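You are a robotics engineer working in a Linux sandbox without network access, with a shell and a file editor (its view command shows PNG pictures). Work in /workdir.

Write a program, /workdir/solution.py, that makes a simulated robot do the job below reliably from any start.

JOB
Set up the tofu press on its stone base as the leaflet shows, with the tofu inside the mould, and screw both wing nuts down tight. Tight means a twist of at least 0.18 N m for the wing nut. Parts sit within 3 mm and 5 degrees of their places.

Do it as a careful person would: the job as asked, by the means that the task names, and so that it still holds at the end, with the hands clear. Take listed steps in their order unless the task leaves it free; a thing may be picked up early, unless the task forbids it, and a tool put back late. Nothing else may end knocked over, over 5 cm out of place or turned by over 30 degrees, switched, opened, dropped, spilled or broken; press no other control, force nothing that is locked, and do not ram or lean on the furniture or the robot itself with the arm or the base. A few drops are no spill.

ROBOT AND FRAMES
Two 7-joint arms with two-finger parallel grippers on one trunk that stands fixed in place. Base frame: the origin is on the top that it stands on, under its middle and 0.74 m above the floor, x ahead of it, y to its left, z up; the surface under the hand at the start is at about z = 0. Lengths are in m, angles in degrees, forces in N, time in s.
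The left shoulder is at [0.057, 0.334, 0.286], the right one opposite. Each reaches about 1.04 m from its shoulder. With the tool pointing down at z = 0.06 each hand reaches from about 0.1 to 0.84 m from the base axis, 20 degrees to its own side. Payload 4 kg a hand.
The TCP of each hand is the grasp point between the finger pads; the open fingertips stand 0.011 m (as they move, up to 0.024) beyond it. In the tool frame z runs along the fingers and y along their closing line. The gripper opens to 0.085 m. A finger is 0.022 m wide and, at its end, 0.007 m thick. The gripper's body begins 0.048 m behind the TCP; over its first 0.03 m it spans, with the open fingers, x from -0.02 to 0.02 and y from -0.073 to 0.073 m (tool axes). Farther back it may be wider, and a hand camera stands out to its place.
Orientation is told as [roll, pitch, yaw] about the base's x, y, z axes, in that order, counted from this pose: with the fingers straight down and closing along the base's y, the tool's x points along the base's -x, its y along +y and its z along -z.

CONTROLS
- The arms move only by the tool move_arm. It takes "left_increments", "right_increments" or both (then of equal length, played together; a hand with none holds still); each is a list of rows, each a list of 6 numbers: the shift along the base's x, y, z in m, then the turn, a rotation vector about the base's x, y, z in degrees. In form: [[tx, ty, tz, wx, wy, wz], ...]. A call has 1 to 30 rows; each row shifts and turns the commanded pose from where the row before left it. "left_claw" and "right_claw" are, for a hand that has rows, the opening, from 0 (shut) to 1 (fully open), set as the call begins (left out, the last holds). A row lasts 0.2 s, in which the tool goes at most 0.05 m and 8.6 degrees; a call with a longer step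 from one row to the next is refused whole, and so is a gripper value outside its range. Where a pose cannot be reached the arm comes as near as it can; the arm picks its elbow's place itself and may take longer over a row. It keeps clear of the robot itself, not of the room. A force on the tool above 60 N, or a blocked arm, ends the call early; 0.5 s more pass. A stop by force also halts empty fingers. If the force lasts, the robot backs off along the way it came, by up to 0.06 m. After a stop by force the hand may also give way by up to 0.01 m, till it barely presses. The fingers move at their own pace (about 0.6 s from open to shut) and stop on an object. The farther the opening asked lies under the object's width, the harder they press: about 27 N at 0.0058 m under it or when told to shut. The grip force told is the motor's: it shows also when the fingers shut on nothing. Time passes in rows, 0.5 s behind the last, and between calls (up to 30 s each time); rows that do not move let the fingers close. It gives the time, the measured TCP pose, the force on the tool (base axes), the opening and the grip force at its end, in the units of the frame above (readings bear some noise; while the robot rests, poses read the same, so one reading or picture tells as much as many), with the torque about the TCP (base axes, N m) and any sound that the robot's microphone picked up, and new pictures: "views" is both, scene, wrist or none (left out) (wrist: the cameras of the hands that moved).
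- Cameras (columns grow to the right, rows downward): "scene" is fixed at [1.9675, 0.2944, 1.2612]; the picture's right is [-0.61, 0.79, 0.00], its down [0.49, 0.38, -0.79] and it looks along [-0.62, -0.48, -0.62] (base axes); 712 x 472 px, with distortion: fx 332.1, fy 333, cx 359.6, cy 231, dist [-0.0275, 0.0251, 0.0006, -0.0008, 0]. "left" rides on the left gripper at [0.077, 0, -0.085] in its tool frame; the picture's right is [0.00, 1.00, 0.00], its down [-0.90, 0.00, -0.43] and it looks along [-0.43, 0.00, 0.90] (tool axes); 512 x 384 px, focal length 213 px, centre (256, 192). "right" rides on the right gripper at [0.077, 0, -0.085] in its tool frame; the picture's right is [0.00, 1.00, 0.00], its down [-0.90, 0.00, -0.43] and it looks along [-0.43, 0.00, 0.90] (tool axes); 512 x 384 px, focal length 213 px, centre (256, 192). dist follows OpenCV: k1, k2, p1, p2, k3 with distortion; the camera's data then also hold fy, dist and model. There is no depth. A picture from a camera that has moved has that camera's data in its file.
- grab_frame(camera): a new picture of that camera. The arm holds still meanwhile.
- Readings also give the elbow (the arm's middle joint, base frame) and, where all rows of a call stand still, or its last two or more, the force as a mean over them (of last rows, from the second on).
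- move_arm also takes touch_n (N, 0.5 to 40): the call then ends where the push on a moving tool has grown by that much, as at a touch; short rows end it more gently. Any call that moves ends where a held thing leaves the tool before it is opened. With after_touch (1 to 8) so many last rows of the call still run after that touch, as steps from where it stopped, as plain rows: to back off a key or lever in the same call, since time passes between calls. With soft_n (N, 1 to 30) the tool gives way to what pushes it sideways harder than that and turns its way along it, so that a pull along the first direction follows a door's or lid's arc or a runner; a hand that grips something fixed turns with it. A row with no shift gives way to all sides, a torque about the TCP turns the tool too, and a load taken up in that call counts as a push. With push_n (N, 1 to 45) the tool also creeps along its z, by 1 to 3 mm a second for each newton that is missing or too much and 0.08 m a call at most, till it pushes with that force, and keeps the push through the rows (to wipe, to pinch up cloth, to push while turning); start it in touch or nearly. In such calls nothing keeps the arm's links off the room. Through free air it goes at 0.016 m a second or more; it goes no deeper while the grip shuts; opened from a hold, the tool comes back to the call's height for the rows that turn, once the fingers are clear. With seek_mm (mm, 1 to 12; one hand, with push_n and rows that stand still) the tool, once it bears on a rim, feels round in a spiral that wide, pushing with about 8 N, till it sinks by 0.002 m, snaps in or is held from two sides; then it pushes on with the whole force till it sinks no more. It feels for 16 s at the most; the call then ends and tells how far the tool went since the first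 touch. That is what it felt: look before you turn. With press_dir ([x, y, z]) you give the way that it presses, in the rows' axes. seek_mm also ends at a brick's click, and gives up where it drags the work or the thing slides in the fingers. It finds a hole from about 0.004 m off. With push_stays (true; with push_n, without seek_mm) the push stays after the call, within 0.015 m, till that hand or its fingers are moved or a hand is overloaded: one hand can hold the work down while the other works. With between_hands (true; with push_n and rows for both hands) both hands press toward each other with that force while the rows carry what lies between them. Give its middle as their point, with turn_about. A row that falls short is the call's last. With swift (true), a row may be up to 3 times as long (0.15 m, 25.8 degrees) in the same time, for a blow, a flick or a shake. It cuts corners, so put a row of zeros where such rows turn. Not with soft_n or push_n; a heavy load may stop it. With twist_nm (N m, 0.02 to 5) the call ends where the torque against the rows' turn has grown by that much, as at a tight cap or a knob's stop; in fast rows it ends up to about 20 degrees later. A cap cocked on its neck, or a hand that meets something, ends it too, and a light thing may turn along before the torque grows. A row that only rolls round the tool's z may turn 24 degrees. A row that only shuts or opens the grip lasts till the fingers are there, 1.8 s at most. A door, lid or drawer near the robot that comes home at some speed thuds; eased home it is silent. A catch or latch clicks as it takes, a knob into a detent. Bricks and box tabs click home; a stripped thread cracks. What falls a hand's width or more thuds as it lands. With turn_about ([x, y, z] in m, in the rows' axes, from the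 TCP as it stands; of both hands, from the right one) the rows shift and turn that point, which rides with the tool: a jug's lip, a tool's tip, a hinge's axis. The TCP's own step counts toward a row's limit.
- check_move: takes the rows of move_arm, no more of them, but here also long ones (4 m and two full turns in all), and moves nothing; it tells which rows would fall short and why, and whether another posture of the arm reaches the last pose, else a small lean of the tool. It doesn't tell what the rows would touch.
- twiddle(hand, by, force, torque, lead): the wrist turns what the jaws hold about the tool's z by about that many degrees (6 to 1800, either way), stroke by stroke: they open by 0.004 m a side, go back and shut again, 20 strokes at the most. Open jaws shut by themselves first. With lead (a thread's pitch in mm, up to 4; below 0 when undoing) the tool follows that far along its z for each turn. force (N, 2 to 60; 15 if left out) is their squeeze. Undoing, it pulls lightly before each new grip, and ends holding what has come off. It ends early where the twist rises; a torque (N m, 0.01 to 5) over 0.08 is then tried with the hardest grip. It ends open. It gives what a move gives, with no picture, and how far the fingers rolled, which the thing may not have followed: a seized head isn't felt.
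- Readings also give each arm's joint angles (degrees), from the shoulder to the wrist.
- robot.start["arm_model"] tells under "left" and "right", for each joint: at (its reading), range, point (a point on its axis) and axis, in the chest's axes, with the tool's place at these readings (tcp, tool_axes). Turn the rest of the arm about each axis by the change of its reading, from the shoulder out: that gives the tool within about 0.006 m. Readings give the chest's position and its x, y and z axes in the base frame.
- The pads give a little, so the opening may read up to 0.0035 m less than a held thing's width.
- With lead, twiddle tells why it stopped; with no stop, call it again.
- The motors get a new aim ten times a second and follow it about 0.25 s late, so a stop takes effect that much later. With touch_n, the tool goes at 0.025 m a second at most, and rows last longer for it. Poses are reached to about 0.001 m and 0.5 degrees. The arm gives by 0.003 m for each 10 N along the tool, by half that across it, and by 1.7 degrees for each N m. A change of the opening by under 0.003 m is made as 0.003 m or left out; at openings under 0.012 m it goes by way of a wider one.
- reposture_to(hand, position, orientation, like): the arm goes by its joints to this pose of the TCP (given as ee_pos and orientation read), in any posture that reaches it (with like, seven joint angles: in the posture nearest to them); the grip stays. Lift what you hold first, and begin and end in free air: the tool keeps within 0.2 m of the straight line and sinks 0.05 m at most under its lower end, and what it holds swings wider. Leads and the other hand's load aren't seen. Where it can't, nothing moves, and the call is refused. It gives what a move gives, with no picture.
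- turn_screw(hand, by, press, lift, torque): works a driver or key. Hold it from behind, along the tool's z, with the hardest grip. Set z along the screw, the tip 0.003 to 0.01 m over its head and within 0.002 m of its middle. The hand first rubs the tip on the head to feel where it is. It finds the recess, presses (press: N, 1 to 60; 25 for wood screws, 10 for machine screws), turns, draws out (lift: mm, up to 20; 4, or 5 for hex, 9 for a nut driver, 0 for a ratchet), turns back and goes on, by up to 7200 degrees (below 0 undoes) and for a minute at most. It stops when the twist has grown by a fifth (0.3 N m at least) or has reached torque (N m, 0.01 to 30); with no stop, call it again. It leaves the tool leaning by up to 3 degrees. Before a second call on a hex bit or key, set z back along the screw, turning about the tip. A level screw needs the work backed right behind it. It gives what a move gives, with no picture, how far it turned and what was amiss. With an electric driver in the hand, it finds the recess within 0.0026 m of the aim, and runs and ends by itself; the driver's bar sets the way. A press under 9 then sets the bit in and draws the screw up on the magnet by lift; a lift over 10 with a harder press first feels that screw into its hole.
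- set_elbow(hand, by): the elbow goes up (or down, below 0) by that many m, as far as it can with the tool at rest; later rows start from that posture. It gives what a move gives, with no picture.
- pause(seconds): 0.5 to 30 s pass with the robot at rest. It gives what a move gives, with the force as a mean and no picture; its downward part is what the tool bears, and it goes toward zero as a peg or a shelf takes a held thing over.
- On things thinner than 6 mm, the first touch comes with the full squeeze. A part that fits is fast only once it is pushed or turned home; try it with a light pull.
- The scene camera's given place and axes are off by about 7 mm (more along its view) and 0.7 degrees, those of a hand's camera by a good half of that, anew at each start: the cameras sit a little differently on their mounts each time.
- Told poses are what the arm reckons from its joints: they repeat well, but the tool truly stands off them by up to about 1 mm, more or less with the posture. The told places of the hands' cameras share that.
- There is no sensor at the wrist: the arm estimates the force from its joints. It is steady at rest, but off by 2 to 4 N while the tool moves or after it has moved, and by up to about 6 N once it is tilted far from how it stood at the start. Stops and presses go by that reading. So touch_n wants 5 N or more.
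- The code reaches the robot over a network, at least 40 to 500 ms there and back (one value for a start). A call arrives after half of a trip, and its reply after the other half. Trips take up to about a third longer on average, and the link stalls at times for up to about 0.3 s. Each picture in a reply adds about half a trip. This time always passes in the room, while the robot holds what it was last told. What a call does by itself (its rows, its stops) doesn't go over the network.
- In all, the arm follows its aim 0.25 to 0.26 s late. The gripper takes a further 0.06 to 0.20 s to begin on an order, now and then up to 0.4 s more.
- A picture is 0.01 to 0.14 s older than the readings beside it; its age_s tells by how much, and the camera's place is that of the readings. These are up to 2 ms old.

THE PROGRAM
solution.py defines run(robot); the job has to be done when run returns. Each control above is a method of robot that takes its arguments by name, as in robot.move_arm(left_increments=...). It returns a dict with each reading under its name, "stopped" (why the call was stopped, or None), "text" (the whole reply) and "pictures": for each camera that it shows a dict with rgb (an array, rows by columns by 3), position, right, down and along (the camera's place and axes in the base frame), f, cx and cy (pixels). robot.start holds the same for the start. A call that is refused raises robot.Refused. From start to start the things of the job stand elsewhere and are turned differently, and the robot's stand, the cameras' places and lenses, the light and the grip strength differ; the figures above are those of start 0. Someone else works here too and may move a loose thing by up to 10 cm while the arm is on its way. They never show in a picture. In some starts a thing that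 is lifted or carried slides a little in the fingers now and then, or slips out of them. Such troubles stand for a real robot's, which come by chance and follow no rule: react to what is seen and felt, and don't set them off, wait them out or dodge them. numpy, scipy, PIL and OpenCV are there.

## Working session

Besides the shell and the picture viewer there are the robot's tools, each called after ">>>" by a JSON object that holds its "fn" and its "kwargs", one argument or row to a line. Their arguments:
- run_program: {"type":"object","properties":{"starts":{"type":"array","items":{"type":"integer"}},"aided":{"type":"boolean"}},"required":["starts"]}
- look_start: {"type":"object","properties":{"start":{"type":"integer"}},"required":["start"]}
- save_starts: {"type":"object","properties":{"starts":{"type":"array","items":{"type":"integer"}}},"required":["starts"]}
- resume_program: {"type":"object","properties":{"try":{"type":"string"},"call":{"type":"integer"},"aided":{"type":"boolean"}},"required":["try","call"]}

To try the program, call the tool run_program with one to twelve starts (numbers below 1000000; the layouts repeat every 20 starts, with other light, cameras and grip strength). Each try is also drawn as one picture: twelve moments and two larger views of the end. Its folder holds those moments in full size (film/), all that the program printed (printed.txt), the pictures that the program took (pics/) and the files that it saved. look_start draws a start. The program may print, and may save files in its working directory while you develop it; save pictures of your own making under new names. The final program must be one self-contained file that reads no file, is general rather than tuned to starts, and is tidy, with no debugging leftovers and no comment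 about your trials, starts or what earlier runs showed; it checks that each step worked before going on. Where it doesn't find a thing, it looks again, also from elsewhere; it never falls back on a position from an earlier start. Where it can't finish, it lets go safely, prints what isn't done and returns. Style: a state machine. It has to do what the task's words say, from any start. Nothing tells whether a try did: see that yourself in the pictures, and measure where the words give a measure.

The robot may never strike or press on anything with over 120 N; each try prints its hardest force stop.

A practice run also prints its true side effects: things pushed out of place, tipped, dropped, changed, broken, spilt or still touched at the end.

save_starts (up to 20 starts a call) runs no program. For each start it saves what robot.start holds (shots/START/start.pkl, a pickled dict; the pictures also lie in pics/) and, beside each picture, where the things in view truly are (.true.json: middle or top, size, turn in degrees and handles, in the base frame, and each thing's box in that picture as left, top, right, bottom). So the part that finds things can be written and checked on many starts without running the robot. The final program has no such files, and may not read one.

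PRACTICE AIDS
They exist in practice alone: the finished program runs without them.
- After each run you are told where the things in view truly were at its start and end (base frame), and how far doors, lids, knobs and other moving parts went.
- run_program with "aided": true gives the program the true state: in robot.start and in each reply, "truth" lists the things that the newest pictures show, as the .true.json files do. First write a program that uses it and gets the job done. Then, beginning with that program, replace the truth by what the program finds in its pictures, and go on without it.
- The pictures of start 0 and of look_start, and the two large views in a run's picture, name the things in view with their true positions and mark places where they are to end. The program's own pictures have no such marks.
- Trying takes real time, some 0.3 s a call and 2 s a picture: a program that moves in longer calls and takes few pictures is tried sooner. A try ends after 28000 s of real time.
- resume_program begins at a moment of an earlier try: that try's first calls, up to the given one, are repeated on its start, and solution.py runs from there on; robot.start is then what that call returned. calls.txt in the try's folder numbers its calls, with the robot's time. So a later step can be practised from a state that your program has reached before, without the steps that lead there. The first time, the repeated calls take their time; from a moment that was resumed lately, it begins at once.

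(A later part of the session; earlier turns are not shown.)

```bash
cd /workdir && cat src/a_geom.py src/b_models.py
```

```text
from collections import namedtuple
from contextlib import suppress
from functools import cache
from itertools import permutations, product

import cv2
import numpy as np
from scipy.ndimage import maximum_filter
from scipy.spatial import ConvexHull, cKDTree
from scipy.spatial.transform import Rotation

MM = 0.001
X, Y, Z = np.eye(3)


# ---------------------------------------------------------------- rigid poses

def pose(position=(0, 0, 0), rotation=None):
    T = np.eye(4)
    T[:3, 3] = position
    if rotation is not None:
        T[:3, :3] = rotation
    return T


def turn(axis, degrees):
    return Rotation.from_rotvec(np.asarray(axis, float) * degrees, degrees=True).as_matrix()


def flat_pose(x, y, z, yaw=0.0):
    return pose((x, y, z), turn(Z, yaw))


def inverse(T):
    return np.linalg.inv(T)


def apply(T, points):
    return np.asarray(points, float) @ T[:3, :3].T + T[:3, 3]


def shifted(T, shift):
    return pose(T[:3, 3] + shift, T[:3, :3])


def twisted(T, twist):
    """T moved by a shift and a rotation vector (radians) about its own origin, both in the outer axes."""
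    return pose(T[:3, 3] + twist[:3], Rotation.from_rotvec(twist[3:]).as_matrix() @ T[:3, :3])


def twist_between(A, B):
    return np.r_[B[:3, 3] - A[:3, 3], Rotation.from_matrix(B[:3, :3] @ A[:3, :3].T).as_rotvec()]


def gap(A, B):
    """Distance in metres and angle in degrees between two poses."""
    twist = twist_between(A, B)
    return np.linalg.norm(twist[:3]), np.degrees(np.linalg.norm(twist[3:]))


def heading(vector):
    return np.degrees(np.arctan2(vector[1], vector[0]))


def wrap(degrees, period=360.0):
    return (degrees + period / 2) % period - period / 2


def unit(vector):
    return vector / np.linalg.norm(vector, axis=-1, keepdims=True)


# ---------------------------------------------------------------- solid models (sizes in mm)

class Solid:
    """A convex piece: its corners, bounding planes and edges with their two face normals."""

    def __init__(self, corners):
        self.corners = np.array(corners, float) * MM
        hull = ConvexHull(self.corners)
        _, first = np.unique(hull.equations.round(6), axis=0, return_index=True)
        self.planes = hull.equations[first]
        self.centre = self.corners.mean(0)
        self.radius = np.linalg.norm(self.corners - self.centre, axis=1).max()
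        self.edges = []
        for face, neighbours in enumerate(hull.neighbors):
            for other in neighbours[neighbours > face]:
                a, b = hull.equations[face, :3], hull.equations[other, :3]
                if a @ b < 0.99999:
                    ends = np.intersect1d(hull.simplices[face], hull.simplices[other])
                    self.edges.append((*self.corners[ends], a, b))

    def depth(self, points):
        """How far points lie inside (below 0 outside)."""
        return -(points @ self.planes[:, :3].T + self.planes[:, 3]).max(1)

    def blocks(self, eye, points, margin):
        """Whether the solid, grown by margin, cuts the lines of sight from eye to points."""
        outside = self.planes[:, :3] @ eye + self.planes[:, 3] - margin
        rate = (points - eye) @ self.planes[:, :3].T
        rate[np.abs(rate) < 1e-12] = 1e-12
        crossing = -outside / rate
        enter = np.where(rate < 0, crossing, 0).max(1)
        leave = np.where(rate > 0, crossing, 1).min(1)
        return np.maximum(enter, 0) < np.minimum(leave, 1)


def box(xs, ys, zs):
    return Solid([(x, y, z) for x in xs for y in ys for z in zs])


def span(size, middle=0.0):
    return middle - size / 2, middle + size / 2


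def circle(diameter, x=0.0, y=0.0, sides=24):
    angles = np.arange(sides) * 2 * np.pi / sides
    return np.c_[x + diameter / 2 * np.cos(angles), y + diameter / 2 * np.sin(angles)]


def cylinder(diameter, zs, x=0.0, y=0.0):
    return Solid([(*point, z) for point in circle(diameter, x, y) for z in zs])


def plate(outline, ys):
    return Solid([(x, y, z) for x, z in outline for y in ys])


class Shape:
    """A union of solids, with points along its real edges (or an outline's). Holes are (diameter, x, z, facing)."""

    def __init__(self, solids, holes=(), spacing=3.0, outline=None):
        self.solids = solids
        self.corners = np.vstack([solid.corners for solid in solids])
        self.centre = (self.corners.min(0) + self.corners.max(0)) / 2
        self.radius = np.linalg.norm(self.corners - self.centre, axis=1).max()
        self.core = np.vstack([solid.centre + share * (solid.corners[::1 + len(solid.corners) // 16] - solid.centre)
                               for solid in solids for share in (0.4, 0.7)])
        edges = outline.edges if outline else [edge for solid in solids for edge in solid.edges]
        samples = self._sample(edges, spacing)
        samples = samples[self._is_crease(samples)]
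        rims = []
        for diameter, x, z, facing in holes:
            ring = np.c_[circle(diameter, x, sides=16), np.full(16, z)] * MM
            rims += [(a, b, Z * facing, np.zeros(3)) for a, b in zip(ring, np.roll(ring, 1, 0))]
        if rims:
            samples = np.vstack([samples, self._sample(rims, spacing)])
        self.points, self.tangents, self.face_a, self.face_b = np.hsplit(samples, 4)
        self.rounded = (self.face_a * self.face_b).sum(1) > 0.95

    @staticmethod
    def _sample(edges, spacing):
        rows = []
        for start, end, face_a, face_b in edges:
            count = max(1, round(np.linalg.norm(end - start) / (spacing * MM)))
            for share in (np.arange(count) + 0.5) / count:
                rows.append(np.r_[start + share * (end - start), unit(end - start), face_a, face_b])
        return np.array(rows)

    def _is_crease(self, samples):
        """False where the union is flat across the edge of one of its pieces, or buries it."""
        points, tangents, face_a, _ = np.hsplit(samples, 4)
        across = np.cross(tangents, face_a)
        filled = sum(self.depth(points + 0.05 * MM * (np.cos(angle) * face_a + np.sin(angle) * across)) > 0
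                     for angle in np.radians(np.arange(2.5, 360, 5)))
        return (filled != 36) & (filled < 70)

    def depth(self, points):
        return np.max([solid.depth(points) for solid in self.solids], axis=0)


def blocked(solids, eye, points, margin):
    """Whether any of the solids, but for one that the eye is in, hides the points from the eye."""
    hidden = np.zeros(len(points), bool)
    rays = points - eye
    lengths = (rays * rays).sum(1)
    for solid in solids:
        to_centre = solid.centre - eye
        share = np.clip(rays @ to_centre / lengths, 0, 1)
        miss = to_centre @ to_centre - 2 * share * (rays @ to_centre) + share ** 2 * lengths
        near = np.flatnonzero((miss < (solid.radius + 2 * abs(margin)) ** 2) & ~hidden)
        if len(near) and solid.depth(eye[None])[0] < 0:
            hidden[near] = solid.blocks(eye, points[near], margin)
    return hidden


# ---------------------------------------------------------------- the things of the job
# Each model has its origin under its middle, x along its length and z up as it is used.

SIGNS = (-1, 1)
STUD_X, STUD_TOP, SHOULDER, BAR_TOP, PITCH = 104, 153, 121, 135, 1.25
RECESS_FLOOR, PLATE_TOP, SLAT_TOP = 22, 8, 16
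TRAY_FLOOR, TRAY_RIM = 5, 13
NUT_SPAN, NUT_ROLL = 43.8, 18
WING = [(7, 3), (14.5, 5.8), (21.8, 13.5), (21.6, 19.5), (19, 23), (12.5, 22), (7, 12.5)]


def model_base():
    solids = [box(span(250), span(150), (0, RECESS_FLOOR))]
    for end in SIGNS:
        solids += [box((85.5 * end, 125 * end), span(150), (RECESS_FLOOR, 28)),
                   cylinder(20, (28, 29.5), STUD_X * end),
                   cylinder(14, (28, SHOULDER), STUD_X * end),
                   cylinder(8, (SHOULDER, STUD_TOP), STUD_X * end)]
        solids += [box((8.5 * end, 85.5 * end), (57.5 * side, 75 * side), (RECESS_FLOOR, 28)) for side in SIGNS]
    return Shape(solids, spacing=4)


def model_drain():
    solids = [box(span(168), span(112), (0, PLATE_TOP))]
    solids += [box(span(79), (40 * side, 53.7 * side), (PLATE_TOP, 28)) for side in SIGNS]
    solids += [box((75.2 * end, 83 * end), span(84), (PLATE_TOP, 20)) for end in SIGNS]
    solids += [box(span(11, 14.5 * slat), span(56), (PLATE_TOP, SLAT_TOP)) for slat in range(-3, 4)]
    return Shape(solids, spacing=4)


def model_lapped_board(length, slot, whole, slotted):
    """A mould board: whole and slotted are the heights of its plain and its slotted half."""
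    solids = [box(span(length), span(10), whole), box(span(2 * slot[0]), span(10), slotted)]
    return Shape(solids + [box((slot[1] * end, length / 2 * end), span(10), slotted) for end in SIGNS])


@cache
def model_tofu(width=52):
    return Shape([box(span(93.4), span(width - 0.6), (0, 35.5))])


def model_nut():
    hub = Solid([(*point, z) for diameter, z in ((17.6, 0), (15.5, 13)) for point in circle(diameter)])
    wings = [plate([(x * side, z) for x, z in WING], span(3)) for side in SIGNS]
    return Shape([hub] + wings, holes=[(8.4, 0, 13, 1), (8.4, 0, 0, -1)], spacing=1.5)


def model_tray():
    solids = [box(span(260), span(320), (0, TRAY_FLOOR))]
    for side in SIGNS:
        solids += [box((122 * side, 130 * side), span(320), (TRAY_FLOOR, TRAY_RIM)),
                   box(span(244), (152 * side, 160 * side), (TRAY_FLOOR, TRAY_RIM))]
    return Shape(solids, spacing=6, outline=box(span(260), span(320), (0, TRAY_RIM)))


def model_leaflet():
    profile = ((-97, 0), (-91, 0), (58, 265), (52, 265))
    return Shape([Solid([(x, y, z) for x in span(420) for y, z in profile])], spacing=8)


MODELS = {
    "base": model_base,
    "drain board": model_drain,
    "tofu": model_tofu,
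    "long board": lambda: model_lapped_board(148, (49.2, 60.8), (0, 30), (30, 60)),
    "short board": lambda: model_lapped_board(106, (28.3, 39.7), (30.5, 60), (0, 30.5)),
    "pressing board": lambda: Shape([box(span(97), span(55), (0, 10)), cylinder(15, (10, 37))]),
    "block": lambda: Shape([cylinder(42, (0, 36))], holes=[(17, 0, 36, 1), (17, 0, 0, -1)]),
    "crossbar": lambda: Shape([box(span(236), span(28), (0, 14))],
                              holes=[(9.2, STUD_X * end, z, up) for end in SIGNS for z, up in ((14, 1), (0, -1))]),
    "wing nut": model_nut,
    "tray": model_tray,
    "leaflet": model_leaflet,
    "rack": lambda: Shape([box(span(64), span(28), (0, 12))], spacing=6),
    "trestle": lambda: Shape([box(span(12), span(48), (0, 8))], spacing=6),
    "surroundings": lambda: Shape([box(span(900), span(400), (0, 80))], spacing=30),
}


@cache
def model(kind):
    return MODELS[kind]()


class Thing:
    def __init__(self, kind, place=None, shape=None):
        self.kind = kind
        self.shape = shape or model(kind)
        self.pose = place
        self.failed_grips = []

    @property
    def centre(self):
        return apply(self.pose, self.shape.centre)


# ---------------------------------------------------------------- the hand, in its tool frame

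FULL_OPENING = 85
TOOL_DOWN = np.diag([-1.0, 1.0, -1.0])
CAMERA_TILT = 25.47
CAMERA = pose((0.077, 0, -0.085), turn(Y, -CAMERA_TILT) @ turn(Z, 90))


def finger_reach(opening):
    """How far the fingertips stand beyond the TCP (mm): they swing forward on their links as they close."""
    return np.sqrt(57.5 ** 2 - (opening / 2 - 5.5) ** 2) - 33


@cache
def hand_model(opening):
    """Camera, wrist, palm, links and fingers at an opening in whole mm."""
    tip, half = finger_reach(opening), opening / 2
    swing = (tip - 11) / 13.5
    profiles = [(22, [(half, tip), (half + 7, tip), (half + 7, tip - 38), (half, tip - 38)]),
                (14, [(half + 4, tip - 3), (half + 11, tip - 6), (half + 14, tip - 40), (half + 4, tip - 40)]),
                (39, [(half + 2, tip - 41), (half + 9, tip - 38), (half + 14, tip - 44), (20, -82), (8, -78)]),
                (27, [(half + 8, tip - 44), (half + 30, tip - 46), (69 - 7 * swing, 24 * swing - 88), (31, -90)])]
    solids = [box((30, 105), span(56), (-135, -72)),
              Solid([(*point, z) for point in circle(120, sides=8) for z in (-150, -370)]),
              box(span(76), span(84), (-150, -76)),
              box(span(32), span(84), (-78, -50))]
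    solids += [Solid([(x, y * side, z) for x in span(width) for y, z in profile])
               for width, profile in profiles for side in SIGNS]
    return Shape(solids, spacing=6)
```

```bash
cd /workdir && cat src/e_arm.py src/f_bench.py
```

```text
# ---------------------------------------------------------------- the arms

class Trouble(Exception):
    """A step did not work as it should."""


class Lost(Trouble):
    """The part has to be searched for."""


class Displaced(Trouble):
    """The press has to be searched for."""


def hand_rotation(yaw, lean=0.0):
    """Fingers down, the hand leaning away from its camera's side by lean degrees."""
    return turn(Z, yaw) @ turn(Y, lean) @ TOOL_DOWN


def split_yaw(rotation):
    """A hand's rotation as its yaw about the upright and the tilt that goes before it."""
    _, _, z, w = Rotation.from_matrix(rotation @ TOOL_DOWN).as_quat()
    yaw = np.degrees(2 * np.arctan2(z, w))
    return yaw, Rotation.from_matrix(turn(Z, -yaw) @ rotation @ TOOL_DOWN).as_rotvec()


def rows_through(poses):
    twists = [twist_between(a, b) for a, b in zip(poses, poses[1:])]
    return [[*map(float, twist[:3]), *map(float, np.degrees(twist[3:]))] for twist in twists]


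class Arm:
    UPPER_ARM, FOREARM, HAND = 0.4208, 0.3143, 0.3095
    ROWS_PER_CALL = 30

    def __init__(self, robot, name):
        self.robot, self.name = robot, name
        self.side = 1 if name == "left" else -1
        self.shoulder = np.array([0.057, 0.334 * self.side, 0.286])
        self.mount = CAMERA
        self.outline_margin = 8 * MM
        self.grey = np.ones(3)
        self.offsets = [np.zeros(3)]
        self.read(robot.start)

    def read(self, reply):
        def value(key):
            return np.array(reply[f"{self.name}_{key}"], float)
        self.told = value("ee_pos")
        rotation = Rotation.from_euler("xyz", value("orientation"), degrees=True).as_matrix() @ TOOL_DOWN
        self.pose = pose(self.told + np.median(self.offsets, axis=0), rotation)
        self.force, self.moment = value("ft_force"), value("moment")
        self.opening = float(np.clip(value("grip_width") / MM, 0, FULL_OPENING))
        self.squeeze = float(value("grasp_force"))
        swivel, *_, forearm_roll, pitch, hand_roll = value("joint angles")
        self.is_tangled = abs(swivel) > 75 or abs(forearm_roll) > 110 or pitch < 0
        self.joints = value("joint angles")  #DBG
        self.wrist_roll = hand_roll + forearm_roll * np.cos(np.radians(pitch))

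    def look(self):
        """Takes a picture. The camera's told place is the steadier reading of where the hand is."""
        view = View(self.robot.grab_frame(camera=self.name)["pictures"][self.name], self)
        self.offsets = self.offsets[-8:] + [view.told[:3, 3] - self.told]
        self.pose = view.told
        return view

    def play(self, rows, opening=None, **options):
        """Runs rows, in as many calls as they need. Returns why they were cut short, or None."""
        if opening is not None:
            options[f"{self.name}_claw"] = float(np.clip(opening / FULL_OPENING, 0, 1))
        for first in range(0, len(rows), self.ROWS_PER_CALL):
            options[f"{self.name}_increments"] = rows[first:first + self.ROWS_PER_CALL]
            reply = self.robot.move_arm(**options)
            self.read(reply)
            if reply["stopped"]:
                return reply["stopped"]
        return None

    def set_opening(self, opening):
        self.play([[0.0] * 6], opening)

    def easy_yaw(self, place):
        """The yaw at which the wrist is in the middle of its travel: the camera faces away from the shoulder."""
        return heading(place[:3, 3] - self.shoulder) + 180 * self.side

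    def wrist_strain(self, place):
        return wrap(split_yaw(place[:3, :3])[0] - self.easy_yaw(place))

    def route(self, waypoints, stride=0.035, swing=7.0, start=None):
        """Poses a row apart from here through the waypoints, turning the way round that the wrist allows."""
        poses = [self.pose if start is None else start]
        yaw, tilt = split_yaw(poses[0][:3, :3])
        about = self.easy_yaw(poses[0])
        if gap(poses[0], self.pose)[1] < 5:
            about -= self.side * self.wrist_roll
        yaw = about + wrap(yaw - about)
        for goal in waypoints:
            origin, goal_tilt = poses[-1][:3, 3], split_yaw(goal[:3, :3])[1]
            spin = self.easy_yaw(goal) + self.wrist_strain(goal) - yaw
            if gap(poses[-1], goal)[1] < 20:
                spin = wrap(spin)
            angle = abs(spin) + np.degrees(np.linalg.norm(goal_tilt - tilt))
            count = max(1, int(np.ceil(max(np.linalg.norm(goal[:3, 3] - origin) / stride, angle / swing))))
            for share in np.arange(1, count + 1) / count:
                leaning = Rotation.from_rotvec(tilt + share * (goal_tilt - tilt)).as_matrix()
                poses.append(pose(origin + share * (goal[:3, 3] - origin),
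                                  turn(Z, yaw + share * spin) @ leaning @ TOOL_DOWN))
            yaw, tilt = yaw + spin, goal_tilt
        return poses

    def slack(self, place):
        """How many degrees the joints stay short of their ends at a pose of the hand, with the elbow up."""
        axis = place[:3, 2]
        wrist = place[:3, 3] - self.HAND * axis - self.shoulder
        distance = np.linalg.norm(wrist)
        bend = (distance ** 2 - self.UPPER_ARM ** 2 - self.FOREARM ** 2) / (2 * self.UPPER_ARM * self.FOREARM)
        if abs(bend) >= 1:
            return -90.0
        outward = wrist / distance
        along = (distance ** 2 + self.UPPER_ARM ** 2 - self.FOREARM ** 2) / (2 * distance)
        elbow = along * outward + np.sqrt(self.UPPER_ARM ** 2 - along ** 2) * unit(Z - outward * outward[2])
        forearm = unit(wrist - elbow)
        sideways = unit(forearm - axis * (forearm @ axis))
        hinges = unit(np.cross([elbow, forearm], [forearm, axis]))
        cosines = bend, hinges[0] @ hinges[1], forearm @ axis, sideways @ place[:3, 0]
        bend, flip, pitch, roll = np.degrees(np.arccos(np.clip(cosines, -1, 1)))
        return min(2 * (145 - bend), bend - 10, 120 - flip, 117 - pitch, (165 - roll) / 2)

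    def can_reach(self, waypoints):
        rows = rows_through(self.route(waypoints, stride=0.4, swing=60))[:self.ROWS_PER_CALL]
        return "fall short" not in self.robot.check_move(**{f"{self.name}_increments": rows})["text"]

    def go(self, *waypoints, opening=None, stride=0.035, swing=7.0):
        """Moves through free air, and checks that the hand got there."""
        stopped = self.play(rows_through(self.route(waypoints, stride, swing)), opening)
        if stopped and "left the tool" in stopped and len(waypoints) == 1:
            stopped = self.play(rows_through(self.route(waypoints, stride, swing)))
        distance, angle = gap(self.pose, waypoints[-1])
        if stopped or distance > 6 * MM or angle > 3:
            raise Trouble(f"the {self.name} hand did not reach its goal ({stopped or 'out of reach'})")

    def change_posture(self, place, joints):
        angles = Rotation.from_matrix(place[:3, :3] @ TOOL_DOWN).as_euler("xyz", degrees=True)
        self.read(self.robot.reposture_to(hand=self.name, position=place[:3, 3].tolist(), orientation=angles.tolist(),
                                          like=joints))

    def feel(self, goal, touch=6.0, stride=0.004):
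        """Moves slowly toward goal. Returns whether it met something on the way."""
        return self.play(rows_through(self.route([goal], stride, 3.0)), touch_n=touch) is not None

    def turn_about_z(self, degrees, twist, about=(0, 0)):
        """Turns about an upright that stands so far beside the TCP. Returns whether that twist (N m) came up."""
        axis = pose(self.pose[:3, 3] + (about[0], about[1], 0))
        angles = np.linspace(0, degrees, int(abs(degrees) / 3) + 2)
        poses = [axis @ flat_pose(0, 0, 0, angle) @ inverse(axis) @ self.pose for angle in angles]
        return self.play(rows_through(poses), twist_nm=twist) is not None


def viewing_pose(target, yaw, slant, distance, roll=0, above=0):
    """The hand's pose whose camera sees target, above its axis by so many degrees, from slant degrees off upright."""
    sight = hand_rotation(yaw, CAMERA_TILT - slant) @ CAMERA[:3, :3] @ turn(Z, roll)
    return pose(target - distance * sight[:, 2], sight @ turn(X, -above)) @ inverse(CAMERA)


# ---------------------------------------------------------------- what is known of the table

Look = namedtuple("Look", "redness yellowness brightness")
ANY = (-9, 9)
GREY, WOOD = Look((-0.1, 0.12), (-0.15, 0.16), (0.5, 9)), Look((0.12, 0.6), (0.12, 0.7), ANY)
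LOOKS = {"base": Look(ANY, ANY, ANY), "tofu": GREY, "leaflet": Look((-0.1, 0.2), (-0.15, 0.24), (0.7, 9)),
         "tray": Look(ANY, ANY, (0, 0.65))}

STANDS = {"long board": [("rack", 0)], "short board": [("rack", 0)], "crossbar": [("trestle", -70), ("trestle", 70)]}
LYING = turn(X, 90)
RESTS = {"wing nut": [LYING @ turn(Z, NUT_ROLL), LYING @ turn(Z, -NUT_ROLL), LYING, np.eye(3)]}
# By how much a part may have rolled over in a fall; the parts that are the same upside down.
ROLLS = {"drain board": (0, 30), "long board": (0, 45, 90, 135, 180), "short board": (0, 45, 90, 135, 180),
         "pressing board": (0, 45, 90, 135, 180), "tofu": (0, 90), "block": (0, 90), "crossbar": (0, 90)}
REVERSIBLE = ("tofu", "block", "crossbar")


def resting(kind, rotation, spot, ground):
    """The pose at which a thing, turned so, lies on the ground with its middle over the spot."""
    shape = model(kind)
    middle = rotation @ shape.centre
    return pose((spot[0] - middle[0], spot[1] - middle[1], ground - (shape.corners @ rotation[2]).min()), rotation)


def rest_poses(kind, spot, ground, rests=None):
    """Poses over a spot in all the ways that the thing can be turned about the upright."""
    step = np.clip(np.degrees(4 * MM / model(kind).radius), 2, 12)
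    poses = []
    for rest in rests or RESTS.get(kind, [np.eye(3)]):
        upright = abs(rest[2, 2]) > 0.99
        yaws = [0] if upright and kind == "block" else np.arange(0, 180 if upright or kind in REVERSIBLE else 360, step)
        poses += [resting(kind, turn(Z, yaw) @ rest, spot, ground) for yaw in yaws]
    return poses


def levelled(place, height):
    return flat_pose(*place[:2, 3], height, heading(place[:3, 0]))


def looks_right(views, thing, scene):
    redness, yellowness, brightness = tint(views, thing, scene)
    if len(redness) < 5:
        return False
    if thing.kind == "wing nut":
        return np.mean(yellowness - 1.5 * redness > 0.3) > 0.2
    ranges = LOOKS.get(thing.kind, WOOD)
    return all(low < np.median(values) < high for values, (low, high) in zip((redness, yellowness, brightness), ranges))


def borne_out(kind):
    """The support above which a close picture counts as showing the thing. Shiny brass shows few of its edges."""
    return 0.4 if kind == "wing nut" else 0.55


def clearance(shape, place, things):
    """About the least gap between a shape and the things or the table; below 0 where they overlap."""
    points = apply(place, np.vstack([shape.points, shape.corners]))
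    least = points[:, 2].min()
    for thing in things:
        near = points[np.linalg.norm(points - thing.centre, axis=1) < thing.shape.radius + 0.03]
        if len(near):
            theirs = apply(inverse(place) @ thing.pose, thing.shape.points[::1 + len(thing.shape.points) // 900])
            least = min(least, -thing.shape.depth(apply(inverse(thing.pose), near)).max(), -shape.depth(theirs).max())
    return least


class Bench:
    """What has been found: furnishings, loose parts, the press (its base and what sits on it), places to avoid."""

    def __init__(self):
        self.furnishings, self.loose, self.press = [], [], []
        self.keep_out = []

    @property
    def things(self):
        return self.furnishings + self.loose + self.press

    @property
    def base(self):
        return self.press[0]

    def others(self, thing):
        return [other for other in self.things if other is not thing]

    def seated(self, kind):
        """Poses of the parts of a kind that sit on the base, in its frame."""
        return [inverse(self.base.pose) @ part.pose for part in self.press if part.kind == kind]

    def ground(self, spot):
        for tray in self.furnishings:
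            if tray.kind == "tray" and tray.shape.depth(apply(inverse(tray.pose), [[*spot[:2], 2.5 * MM]]))[0] > 0:
                return TRAY_FLOOR * MM
        return 0.0

    def is_free(self, shape, place, margin, ignoring, besides=()):
        things = [thing for thing in [*self.things, *self.keep_out, *besides] if thing is not ignoring]
        return clearance(shape, place, things) > margin * MM

    def elbow_room(self, part):
        """A function that tells how far some points stay beside the nearest edge of anything but the part."""
        edges = np.vstack([apply(thing.pose, thing.shape.points) for thing in self.others(part) + self.keep_out])
        tree = cKDTree(edges[:, :2])
        return lambda points: tree.query(points[:, :2])[0].min()

    def detect(self, views, kind, poses, reach, count=4, tumbled=False):
        """Searches the views for a thing not yet known. Returns (support, thing) for the likely finds, best first."""
        finds = []
        for place in search(views, model(kind), poses, reach, count, self.things):
            thing = Thing(kind, place)
            if tumbled:
                settle(views, thing, self.things)
            tilt = 5 if tumbled else 0.5
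            fit(views, [Body([thing], (5, 5, 3), (tilt, tilt, 5))], self.things, view_play=RIGID)
            if looks_right(views, thing, self.things) and not (tumbled and self.is_taken(thing)):
                finds.append((support(views, thing, self.things), thing))
        return sorted(finds, key=lambda find: -find[0])

    def is_taken(self, thing):
        """Whether much of a thing would lie inside other things or under the table."""
        core = apply(thing.pose, thing.shape.core)
        inside = [other.shape.depth(apply(inverse(other.pose), core)) > MM for other in self.others(thing)]
        return np.any(inside + [core[:, 2] < -MM], axis=0).mean() > 0.15

    def find_stray(self, views, kind, spot, reach):
        """Searches around a spot for a part that was moved or fell, however it lies and whatever it lies on."""
        rests = RESTS.get(kind) or [turn(X, roll) for roll in ROLLS[kind]]
        finds = []
        for ground in (0.005, 0.025, 0.05, 0.075, 0.1, 0.125):
            for rest in rests:
                finds += self.detect(views, kind, rest_poses(kind, spot, ground, [rest]), reach, 2, tumbled=True)
                share, part = max(finds, key=lambda find: find[0], default=(0, None))
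                note("   stray", ground, share, part and part.centre * 1000, part and part.pose[2, :3], part and TRUTH(views[-1], part))
            if share > borne_out(kind) + 0.2:
                break
        if share > borne_out(kind) - 0.05:
            if kind in REVERSIBLE and part.pose[2, 2] < 0:
                middle = pose(part.shape.centre)
                part.pose = part.pose @ middle @ pose(rotation=turn(X, 180)) @ inverse(middle)
            self.loose.append(part)
            return part
        return None

    def press_body(self, mm=2.0, degrees=0.5):
        return Body(self.press, (mm, mm, 0.7), (0.08, 0.08, degrees), expected=levelled(self.base.pose, 0))

    def follow_press(self, views):
        """Finds the press anew near its last place. Returns whether the views bear it out."""
        poses = [levelled(self.base.pose, 0) @ flat_pose(0, 0, 0, swing) for swing in np.arange(-90, 90, 1.5)]
        before = self.base.pose
        self.press_body().move(twist_between(before, search(views, self.base.shape, poses, 0.13)[0]))
        fit(views, [self.press_body(5, 3)], self.things, reaches=(5, 4, 3, 3, 2, 2))
        if support(views, self.base, self.things) > 0.5:
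            return True
        self.press_body().move(twist_between(self.base.pose, before))
        return False
```

```bash
cd /workdir && cat src/g_parts.py src/d_search.py dev/dbg.py dev/drop.py dev/res.py dev/ed.py
```

```text
# ---------------------------------------------------------------- how each part is gripped and where it goes

ORDER = ["drain board", "tofu", "long board", "long board", "short board", "short board",
         "pressing board", "block", "crossbar", "wing nut", "wing nut"]

# gates: the heights above its seat at which a part enters a close fit; play: its sideways room there (mm).
Fit = namedtuple("Fit", "gates play")
FITS = {"drain board": Fit((6,), 1.5), "tofu": Fit((1,), 1.5), "long board": Fit((20, 12, 8), 1.0),
        "short board": Fit((60, 30), 0.7), "pressing board": Fit((16,), 1.3), "block": Fit((27,), 1.0),
        "crossbar": Fit((32,), 0.6), "wing nut": Fit((11,), 0.6)}

# hand: the hand's pose in the part's frame; width: between the pads (mm); opening: with which they come and go;
# stop: how far above its seat the part is let go, where the fingers reach below it.
Grip = namedtuple("Grip", "hand width opening cost stop")
TOFU_SQUEEZE = 6.5

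# Fingers this far apart (mm) meet a nut's wings this many degrees short of their line; a stroke's end for the wrist.
FORK, FORK_ANGLE, STROKE_END = 28, 43, 100
# The twist (N m) at which a nut counts as tight: so far above what is asked that the reading's error does not matter.
TIGHT = 0.55


def way_out(hand):
    """The steepest direction in which the pads can slide off what is between them."""
    return unit(Z - hand[:3, 1] * hand[2, 1])


def top_grips(tips, width, leans, yaws=(0, 180), frame=np.eye(3), cost=0, room=9, stop=0):
    """Grips from above (in a turned frame), best lean first, whose lowest corner is as deep as tips (mm)."""
    found = []
    for (rank, lean), yaw in product(enumerate(leans), yaws):
        rotation = frame @ hand_rotation(yaw, lean)
        middle = tips + frame[:, 2] * 11 * np.sin(np.radians(abs(lean))) - rotation[:, 2] * finger_reach(width)
        found.append(Grip(pose(middle * MM, rotation), width, round(width + room), cost + rank, stop))
    return found


def nut_grips():
    """From above by the wing tips, to screw it on; from the side along its axis, to lift it when it lies."""
    found = top_grips((0, 0, 8), NUT_SPAN, (0,), (90, 270))
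    for side in SIGNS:
        for cost, (roll, depth) in enumerate(((0, 6), (0, 4), (NUT_ROLL, 6.5), (-NUT_ROLL, 6.5))):
            frame = turn(Z, roll) @ turn(X, -90 * side)
            found += top_grips(frame @ (0, 0, -depth) + (0, 0, 9.7), 19.4, (0,), frame=frame, cost=2 * cost)
    return found


def side_grips(kind):
    """Grips on a part's box, from all sides and at all places along them, for when it lies awkwardly."""
    shape = model(kind)
    solids = shape.solids[:1] if kind == "pressing board" else shape.solids
    corners = np.vstack([solid.corners for solid in solids]) / MM
    middle, size = (corners.max(0) + corners.min(0)) / 2, np.ptp(corners, axis=0)
    found = []
    for (across, up), sign in product(permutations(np.eye(3), 2), SIGNS):
        frame = np.c_[np.cross(across, up * sign), across, up * sign]
        length, width, height = size @ np.abs(frame)
        for offset in np.linspace(-1, 1, 1 + 2 * int(length / 32)) * max(length / 2 - 14, 0) * (length >= 32):
            tips = middle + frame @ (offset, 0, max(1.5 - height / 2, height / 2 - (26 if kind == "tofu" else 14)))
            if width < 70:
                found += top_grips(tips, width, (0,), frame=frame, cost=8 + abs(offset) / 8, room=7)
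    return found


@cache
def grips(kind):
    if kind == "wing nut":
        return nut_grips()
    if kind == "block":
        frames = [turn(Z, yaw) @ LYING for yaw in range(0, 360, 20)]
        return usual_grips(kind) + [grip for frame in frames
                                    for grip in top_grips(frame @ (0, 0, -8) + 18 * Z, 36, (0,), frame=frame, cost=8)]
    return usual_grips(kind) + side_grips(kind)


def usual_grips(kind):
    all_round = range(0, 360, 30)
    if kind == "drain board":
        return [grip for side in SIGNS for offset, depth in ((0, 12.5), (0, 18), (25, 12.5), (-25, 12.5))
                for grip in top_grips((offset, 46.85 * side, depth), 13.7, (0, 10, -10), room=6,
                                      cost=depth - 12.5 + abs(offset) / 4)]
    if kind == "tofu":
        return top_grips((0, 0, 8), 52, (10, 20, 0, -15))
    if kind == "long board":
        return top_grips((0, 0, 46.5), 10, (5, 12, -5, -12))
    if kind == "short board":
        return top_grips((0, 0, 46), 10, (5, 12, -5, -12, 18, -18))
    if kind == "pressing board":
        return top_grips((0, 0, 19), 15, (0, 10, -10, 20, -20), all_round)
    if kind == "block":
        return top_grips((0, 0, 12), 42, (0, 10, -10, 20, -20), all_round)
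    return top_grips((0, 0, -4), 28, (10, 0), stop=4.5)


def seats(bench, kind):
    """The poses, in the base's frame, at which a part may end, judged by the parts that sit there already."""
    def on(below, x, y, z):
        return levelled(below, below[2, 3]) @ pose((x * MM, y * MM, z * MM))

    def middle(poses):
        return np.mean([place[:3, 3] for place in poses], axis=0)

    if kind == "drain board":
        places = [on(np.eye(4), 0, 0, RECESS_FLOOR)]
    elif kind == "tofu":
        places = [on(*bench.seated("drain board"), 0, 0, SLAT_TOP)]
    elif kind == "long board":
        places = [on(*bench.seated("drain board"), 0, 34 * side, PLATE_TOP) for side in SIGNS]
        for first in bench.seated(kind):
            taken, free = sorted(places, key=lambda place: gap(place, first)[0])
            places = [shifted(free, np.clip(first[:3, 3] - taken[:3, 3], -0.5 * MM, 0.5 * MM) * (1, 1, 0))]
    elif kind == "short board":
        places = []
        for end in SIGNS:
            a, b = (apply(board, (0.055 * end * np.sign(board[0, 0]), 0, 0)) for board in bench.seated("long board"))
            across = 90 + np.clip(wrap(heading(b - a) - 90, 180), -0.7, 0.7)
            places.append(flat_pose(*(a + b) / 2, across))
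        places = [place for place in places if all(gap(place, other)[0] > 0.02 for other in bench.seated(kind))]
    elif kind == "pressing board":
        sides, ends = bench.seated("long board"), bench.seated("short board")
        yaw = np.mean([wrap(heading(side[:3, 0]), 180) for side in sides])
        places = [flat_pose(middle(ends)[0], middle(sides)[1], bench.seated("tofu")[0][2, 3] + 36 * MM, yaw)]
    elif kind == "block":
        places = [on(*bench.seated("pressing board"), 0, 0, 10) @ flat_pose(0, 0, 0, yaw) for yaw in (0, 60, 120)]
    elif kind == "crossbar":
        places = [flat_pose(0, 0, max(bench.seated("block")[0][2, 3] + 36 * MM, SHOULDER * MM))]
    else:
        places = [flat_pose(STUD_X * MM * end, 0, (STUD_TOP - FITS[kind].gates[0]) * MM, yaw)
                  for end in SIGNS for yaw in range(0, 180, 20)
                  if all(nut[0, 3] * end < 0 for nut in bench.seated(kind))]
    return [place @ flat_pose(0, 0, 0, yaw) for place in places for yaw in (0, 180)]


def misfit(part, goal):
    """How far the part's underside lies beside the goal's at its worst point, and how far above it at most (mm)."""
    heights = part.shape.corners @ goal[2, :3]
    corners = part.shape.corners[heights < heights.min() + MM]
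    if part.kind in ("block", "wing nut"):
        corners = np.zeros((1, 3))
    error = (apply(part.pose, corners) - apply(goal, corners)) / MM
    return np.linalg.norm(error[:, :2], axis=1).max(), error[:, 2].max()


# ---------------------------------------------------------------- searching pictures for a thing

def edge_directions(picture, blur=0.7):
    """Two maps of a picture's edges, by their doubled angles. The picture's fourth layer masks them."""
    dx, dy = (cv2.Sobel(picture, cv2.CV_32F, *order)[..., :3] / 8 for order in ((1, 0), (0, 1)))
    doubled = np.array([(dy * dy - dx * dx).sum(2), -2 * (dx * dy).sum(2)])
    size = np.hypot(*doubled) + 1e-9
    doubled *= picture[..., 3] / (np.sqrt(size) * (np.sqrt(size) + 0.06))
    return [cv2.GaussianBlur(layer, (0, 0), blur) - 0.7 * cv2.GaussianBlur(layer, (0, 0), 3) for layer in doubled]


class Plan:
    """A view redrawn from above on level planes around a spot, as maps of its edges."""

    def __init__(self, view, spot, half_cells, cell, image):
        self.view, self.spot, self.half_cells, self.cell, self.image = view, spot, half_cells, cell, image
        self.maps = {}

    def picture(self, height):
        to_camera = inverse(self.view.camera)
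        corner = np.r_[self.spot - self.half_cells * self.cell, height]
        lens = np.array([[self.view.focal, 0, self.view.middle[0]], [0, self.view.focal, self.view.middle[1]], Z])
        homography = lens @ np.c_[to_camera[:3, :2] * self.cell, apply(to_camera, corner)]
        return cv2.warpPerspective(self.image, homography, (2 * self.half_cells + 1,) * 2,
                                   flags=cv2.INTER_LINEAR | cv2.WARP_INVERSE_MAP, borderMode=cv2.BORDER_REPLICATE)

    def edges(self, height):
        if height not in self.maps:
            self.maps[height] = edge_directions(self.picture(height))
        return self.maps[height]


def search(views, shape, poses, reach, count=1, known=()):
    """Slides each of the poses by up to reach along x and y. Returns the count that fit the views' edges best."""
    spot = poses[0][:2, 3]
    finest = min(np.linalg.norm(view.camera[:3, 3] - poses[0][:3, 3]) / view.focal for view in views)
    cell = max(0.8 * finest, shape.radius / 55)
    slide = int(reach / cell)
    margin = int((2.2 * shape.radius + 0.02) / cell) if shape.radius < 0.05 else int(1.4 * shape.radius / cell)
    floor = max(apply(place, shape.corners)[:, 2].min() for place in poses)
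    plans = [Plan(view, spot, slide + margin, cell, view.masked(known, floor)) for view in views]
    scores = np.array([sum(slide_score(plan, shape, place, slide) for plan in plans) for place in poses])
    best = scores.max(0)
    found = []
    for _ in range(count):
        row, column = np.unravel_index(best.argmax(), best.shape)
        shift = np.array([column - slide, row - slide, 0]) * cell
        found.append(shifted(poses[scores[:, row, column].argmax()], shift))
        cv2.circle(best, (int(column), int(row)), int(0.016 / cell), -1e6, -1)
    return found


def slide_score(plan, shape, place, slide):
    """How well the model's edges lie on the plan's edges, for each shift of up to slide cells."""
    eye = plan.view.camera[:3, 3]
    facing = plan.view.facing_edges(shape, place)
    facing = facing[np.abs(shape.tangents[facing] @ place[2, :3]) < 0.98]
    facing = facing[np.linspace(0, len(facing) - 1, min(len(facing), 120)).astype(int)]
    rays = apply(place, shape.points[facing]) - eye
    tangents = shape.tangents[facing] @ place[:3, :3].T
    angles = 2 * np.arctan2(*(tangents - rays * (tangents[:, 2] / rays[:, 2])[:, None])[:, 1::-1].T)
    layer = np.clip(plan.cell * (eye[2] - place[2, 3]) / (slide * plan.cell + MM), 4 * MM, 0.05)
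    heights = np.round((rays[:, 2] + eye[2]) / layer) * layer
    spots = eye[:2] + rays[:, :2] * ((heights - eye[2]) / rays[:, 2])[:, None]
    corners = np.round((spots - plan.spot) / plan.cell).astype(int) + plan.half_cells - slide
    size = 2 * slide + 1
    score = np.zeros((size, size), np.float32)
    for (column, row), height, angle in zip(corners, heights, angles):
        if 0 <= min(column, row) and max(column, row) <= 2 * (plan.half_cells - slide):
            for layer_map, share in zip(plan.edges(round(height, 4)), (np.cos(angle), np.sin(angle))):
                score = cv2.scaleAdd(layer_map[row:row + size, column:column + size], float(share), score)
    return score / max(len(facing), 1)


def settle(views, thing, known):
    """Tips, turns and lifts a roughly placed thing, in ever smaller steps, to where it fits the views best."""
    for share in (1, 0.5, 0.25):
        middle = pose(thing.centre)
        poses = [twisted(middle, share * np.r_[0, 0, 12 * MM * rise, np.radians((13, 13, 4)) * tips])
                 @ inverse(middle) @ thing.pose for rise, *tips in product((0, -1, 1), repeat=4)]
        thing.pose = search(views, thing.shape, poses, 0.02, known=known)[0]


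def likely_slides(views, part, hand, scene, count=3):
    """The likeliest poses of a gripped part that may have slid along the pads and tipped about their closing line."""
    pads = hand @ pose(15 * MM * Z)
    xs, zs = np.arange(-8, 8.1), np.arange(-6, 13.1)
    shifts = np.array([(x, 0, z) for x in xs for z in zs]) * MM @ pads[:3, :3].T
    step = np.degrees(1.4 * MM / part.shape.radius)
    tips = [pads @ pose(rotation=turn(Y, step * steps)) @ inverse(pads) for steps in range(-12, 13)]
    scores = np.zeros((len(tips), len(shifts)))
    for view in views:
        maps = edge_directions(view.masked(), 1.0)
        chosen = view.visible_edges(part, scene)
        chosen = chosen[::1 + len(chosen) // 200]
        for score, tip in zip(scores, tips if len(chosen) else []):
            points = apply(tip @ part.pose, part.shape.points[chosen])
            ahead = apply(tip @ part.pose, part.shape.points[chosen] + 0.5 * MM * part.shape.tangents[chosen])
            angles = 2 * np.arctan2(*(view.project(ahead)[0] - view.project(points)[0]).T[::-1])
            pixels = np.float32(view.project((shifts[:, None] + points).reshape(-1, 3))[0]).reshape(len(shifts), -1, 2)
            for layer, share in zip(maps, (np.cos(angles), np.sin(angles))):
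                score += cv2.remap(layer, pixels, None, cv2.INTER_LINEAR) @ share / len(chosen)
    tops = maximum_filter(scores.reshape(len(tips), len(xs), len(zs)), 3).reshape(scores.shape)
    best = np.unravel_index(np.argsort(-scores * (scores == tops), axis=None)[:count], scores.shape)
    return [pose(shifts[shift]) @ tips[tip] @ part.pose for tip, shift in zip(*best)]


def find_in_hand(views, part, hand, scene):
    """Fits a gripped part anew, preferring the pose that it was thought to have. Returns whether it has slid."""
    fits = []
    for place in [part.pose] + likely_slides(views, part, hand, scene):
        part.pose = place
        fit(views, [Body([part], 1.2, (1.5, 3, 2), axes=hand[:3, :3])], scene, (3, 3, 2, 2), RIGID)
        fits.append((np.mean([support([view], part, scene) for view in views]) + (0 if fits else 0.06), part.pose))
    best = np.argmax([merit for merit, _ in fits])
    note("   slides", np.array([merit for merit, _ in fits])) if best else None
    part.pose = fits[best][1]
    return best > 0


import pickle as _pickle, time as _time
np.set_printoptions(precision=2, suppress=True, linewidth=200)
import os, copy
_LOG, _OUT, _ROBOT, _JOB, _SNAP = [], [], [], [], {}
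def _snap():
    j = _JOB[0]; b = j.bench
    _SNAP[_ROBOT[0].n] = copy.deepcopy(dict(todo=j.todo, arm=j.arms.index(j.arm), arms=[(a.mount, a.grey, a.offsets) for a in j.arms],
        bench={k: [(t.kind, t.pose) for t in getattr(b, k)] for k in ('furnishings', 'loose', 'press', 'keep_out')}))
def _restore(j, spy):
    n, s = _pickle.load(open('/workdir/resume.pkl', 'rb')); spy.n = n
    j.todo = s['todo']; j.arm = j.arms[s['arm']]; j.uncalibrated = []
    for a, (a.mount, a.grey, a.offsets) in zip(j.arms, s['arms']): a.outline_margin = 1.5 * MM
    for k, L in s['bench'].items(): setattr(j.bench, k, [Thing(*t) for t in L])
def note(*a):
    if a[0] == 'next_part': _snap()
    _OUT.append('%4d ' % _ROBOT[0].n + ' '.join('%.2f' % x if isinstance(x, float) else str(x) for x in a).replace('np.float64',''))
def record(view, things):
    _LOG.append(dict(n=view.n, hand=view.arm.name, camera=view.camera, told=view.told, error=view.error, mount=view.arm.mount, things=[(t.kind, t.pose.copy()) for t in things]))
_NAMES={'stone press base':'base','drain board':'drain board','block of tofu':'tofu','pressing board':'pressing board','round pressure block':'block','press crossbar':'crossbar','long mould board':'long board','short mould board':'short board','wing nut':'wing nut'}
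def TRUTH(view, part):
    T = [t for t in (_ROBOT[0].pics[view.n][2] or []) if _NAMES.get(t['name']) == part.kind]
    if not T: return ''
    t = min(T, key=lambda t: np.linalg.norm(t['centre'] - part.centre))
    return 'T%s/%d' % (np.int32(np.round((t['centre'] - part.centre) * 1000)), t['tilt'])
class _Spy:
    def __init__(s, robot):
        s.r = robot; s.Refused = robot.Refused; s.start = robot.start; s.n = 0; s.pics = {}; s.last = robot.start
    def __getattr__(s, name):
        def call(**k):
            s.n += 1
            o = getattr(s.r, name)(**k)
            if name == 'grab_frame':
                s.pics[s.n] = (k['camera'], o['pictures'][k['camera']], o.get('truth'), {a: b for a, b in s.last.items() if a not in ('pictures', 'text', 'arm_model', 'truth')})
            elif name == 'check_move':
                if 'short' in o['text']: note('   check:', o['text'][:200])
            else:
                s.last = o
                if o['stopped'] and 'as much as was asked' not in o['stopped']: note('   stop:', o['stopped'])
                for line in o['text'].split('\n'):
                    if 'sound' in line or 'heard' in line: note('   SOUND', line)
            return o
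        return call
_init = View.__init__
def _view_init(self, picture, arm):
    _init(self, picture, arm); self.n = _ROBOT[0].n
View.__init__ = _view_init
_print = print
def print(*a):
    note('PRINT', *a); _print(_ROBOT[0].n, *a)
_run = run
def run(robot):
    spy = _Spy(robot); _ROBOT[:] = [spy]; t0 = _time.process_time()
    try:
        _JOB.append(Job(spy))
        if os.path.exists('/workdir/resume.pkl') and robot.start['time'] > 1:
            _restore(_JOB[0], spy)
        _JOB[0].run()
    finally:
        note('cpu', _time.process_time() - t0)
        open('notes.txt', 'w').write('\n'.join(_OUT) + '\n')
        _pickle.dump((spy.pics, _LOG), open('log.pkl', 'wb')); _pickle.dump(_SNAP, open('snap.pkl', 'wb'))

# development only: lets each listed part fall once, somewhere on its way, to practise the recovery
_DROPS = set(DROP_KINDS); _rng = np.random.default_rng(DROP_SEED)
_go = Arm.go
def _go_drop(self, *waypoints, opening=None, stride=0.035, swing=7.0):
    load = getattr(self, 'load', None)
    if load and len(waypoints) > 1 and load.kind in _DROPS:
        _DROPS.discard(load.kind)
        rows = rows_through(self.route(waypoints, stride, swing)); k = _rng.integers(2, max(3, min(len(rows) - 4, 16)))
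        self.play(rows[:k]); self.play(rows[k:k + 2], self.opening + 14); self.set_opening(0)
        note('DROPPED', load.kind, k, len(rows), self.pose[:3, 3] * 1000)
        raise Trouble('dropped on purpose')
    return _go(self, *waypoints, opening=opening, stride=stride, swing=swing)
Arm.go = _go_drop
# res.py RUN CALL : embeds the job's knowledge at that call (a next_part moment) into solution.py for resume_program
import sys,glob,pickle,base64
run=sorted(glob.glob(f'/workdir/runs/{sys.argv[1]}*'))[-1]; S=pickle.load(open(run+'/snap.pkl','rb'))
if len(sys.argv)<3: print({k:v['todo'][:1] for k,v in S.items()}); sys.exit()
n=int(sys.argv[2]); s=open('/workdir/solution.py').read()
s=s.replace("os.path.exists('/workdir/resume.pkl') and ","").replace("_pickle.load(open('/workdir/resume.pkl', 'rb'))","_pickle.loads(%r)"%pickle.dumps((n,S[n])))
open('/workdir/solution.py','w').write(s); print(run,n,S[n]['todo'])
def sub(path, old, new):
    s=open(path).read(); assert s.count(old)==1,(path,old,s.count(old)); open(path,'w').write(s.replace(old,new))
def between(path, a, b, new):
    s=open(path).read(); i=s.index(a); j=s.index(b,i) if b else len(s); open(path,'w').write(s[:i]+new+s[j:])
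```

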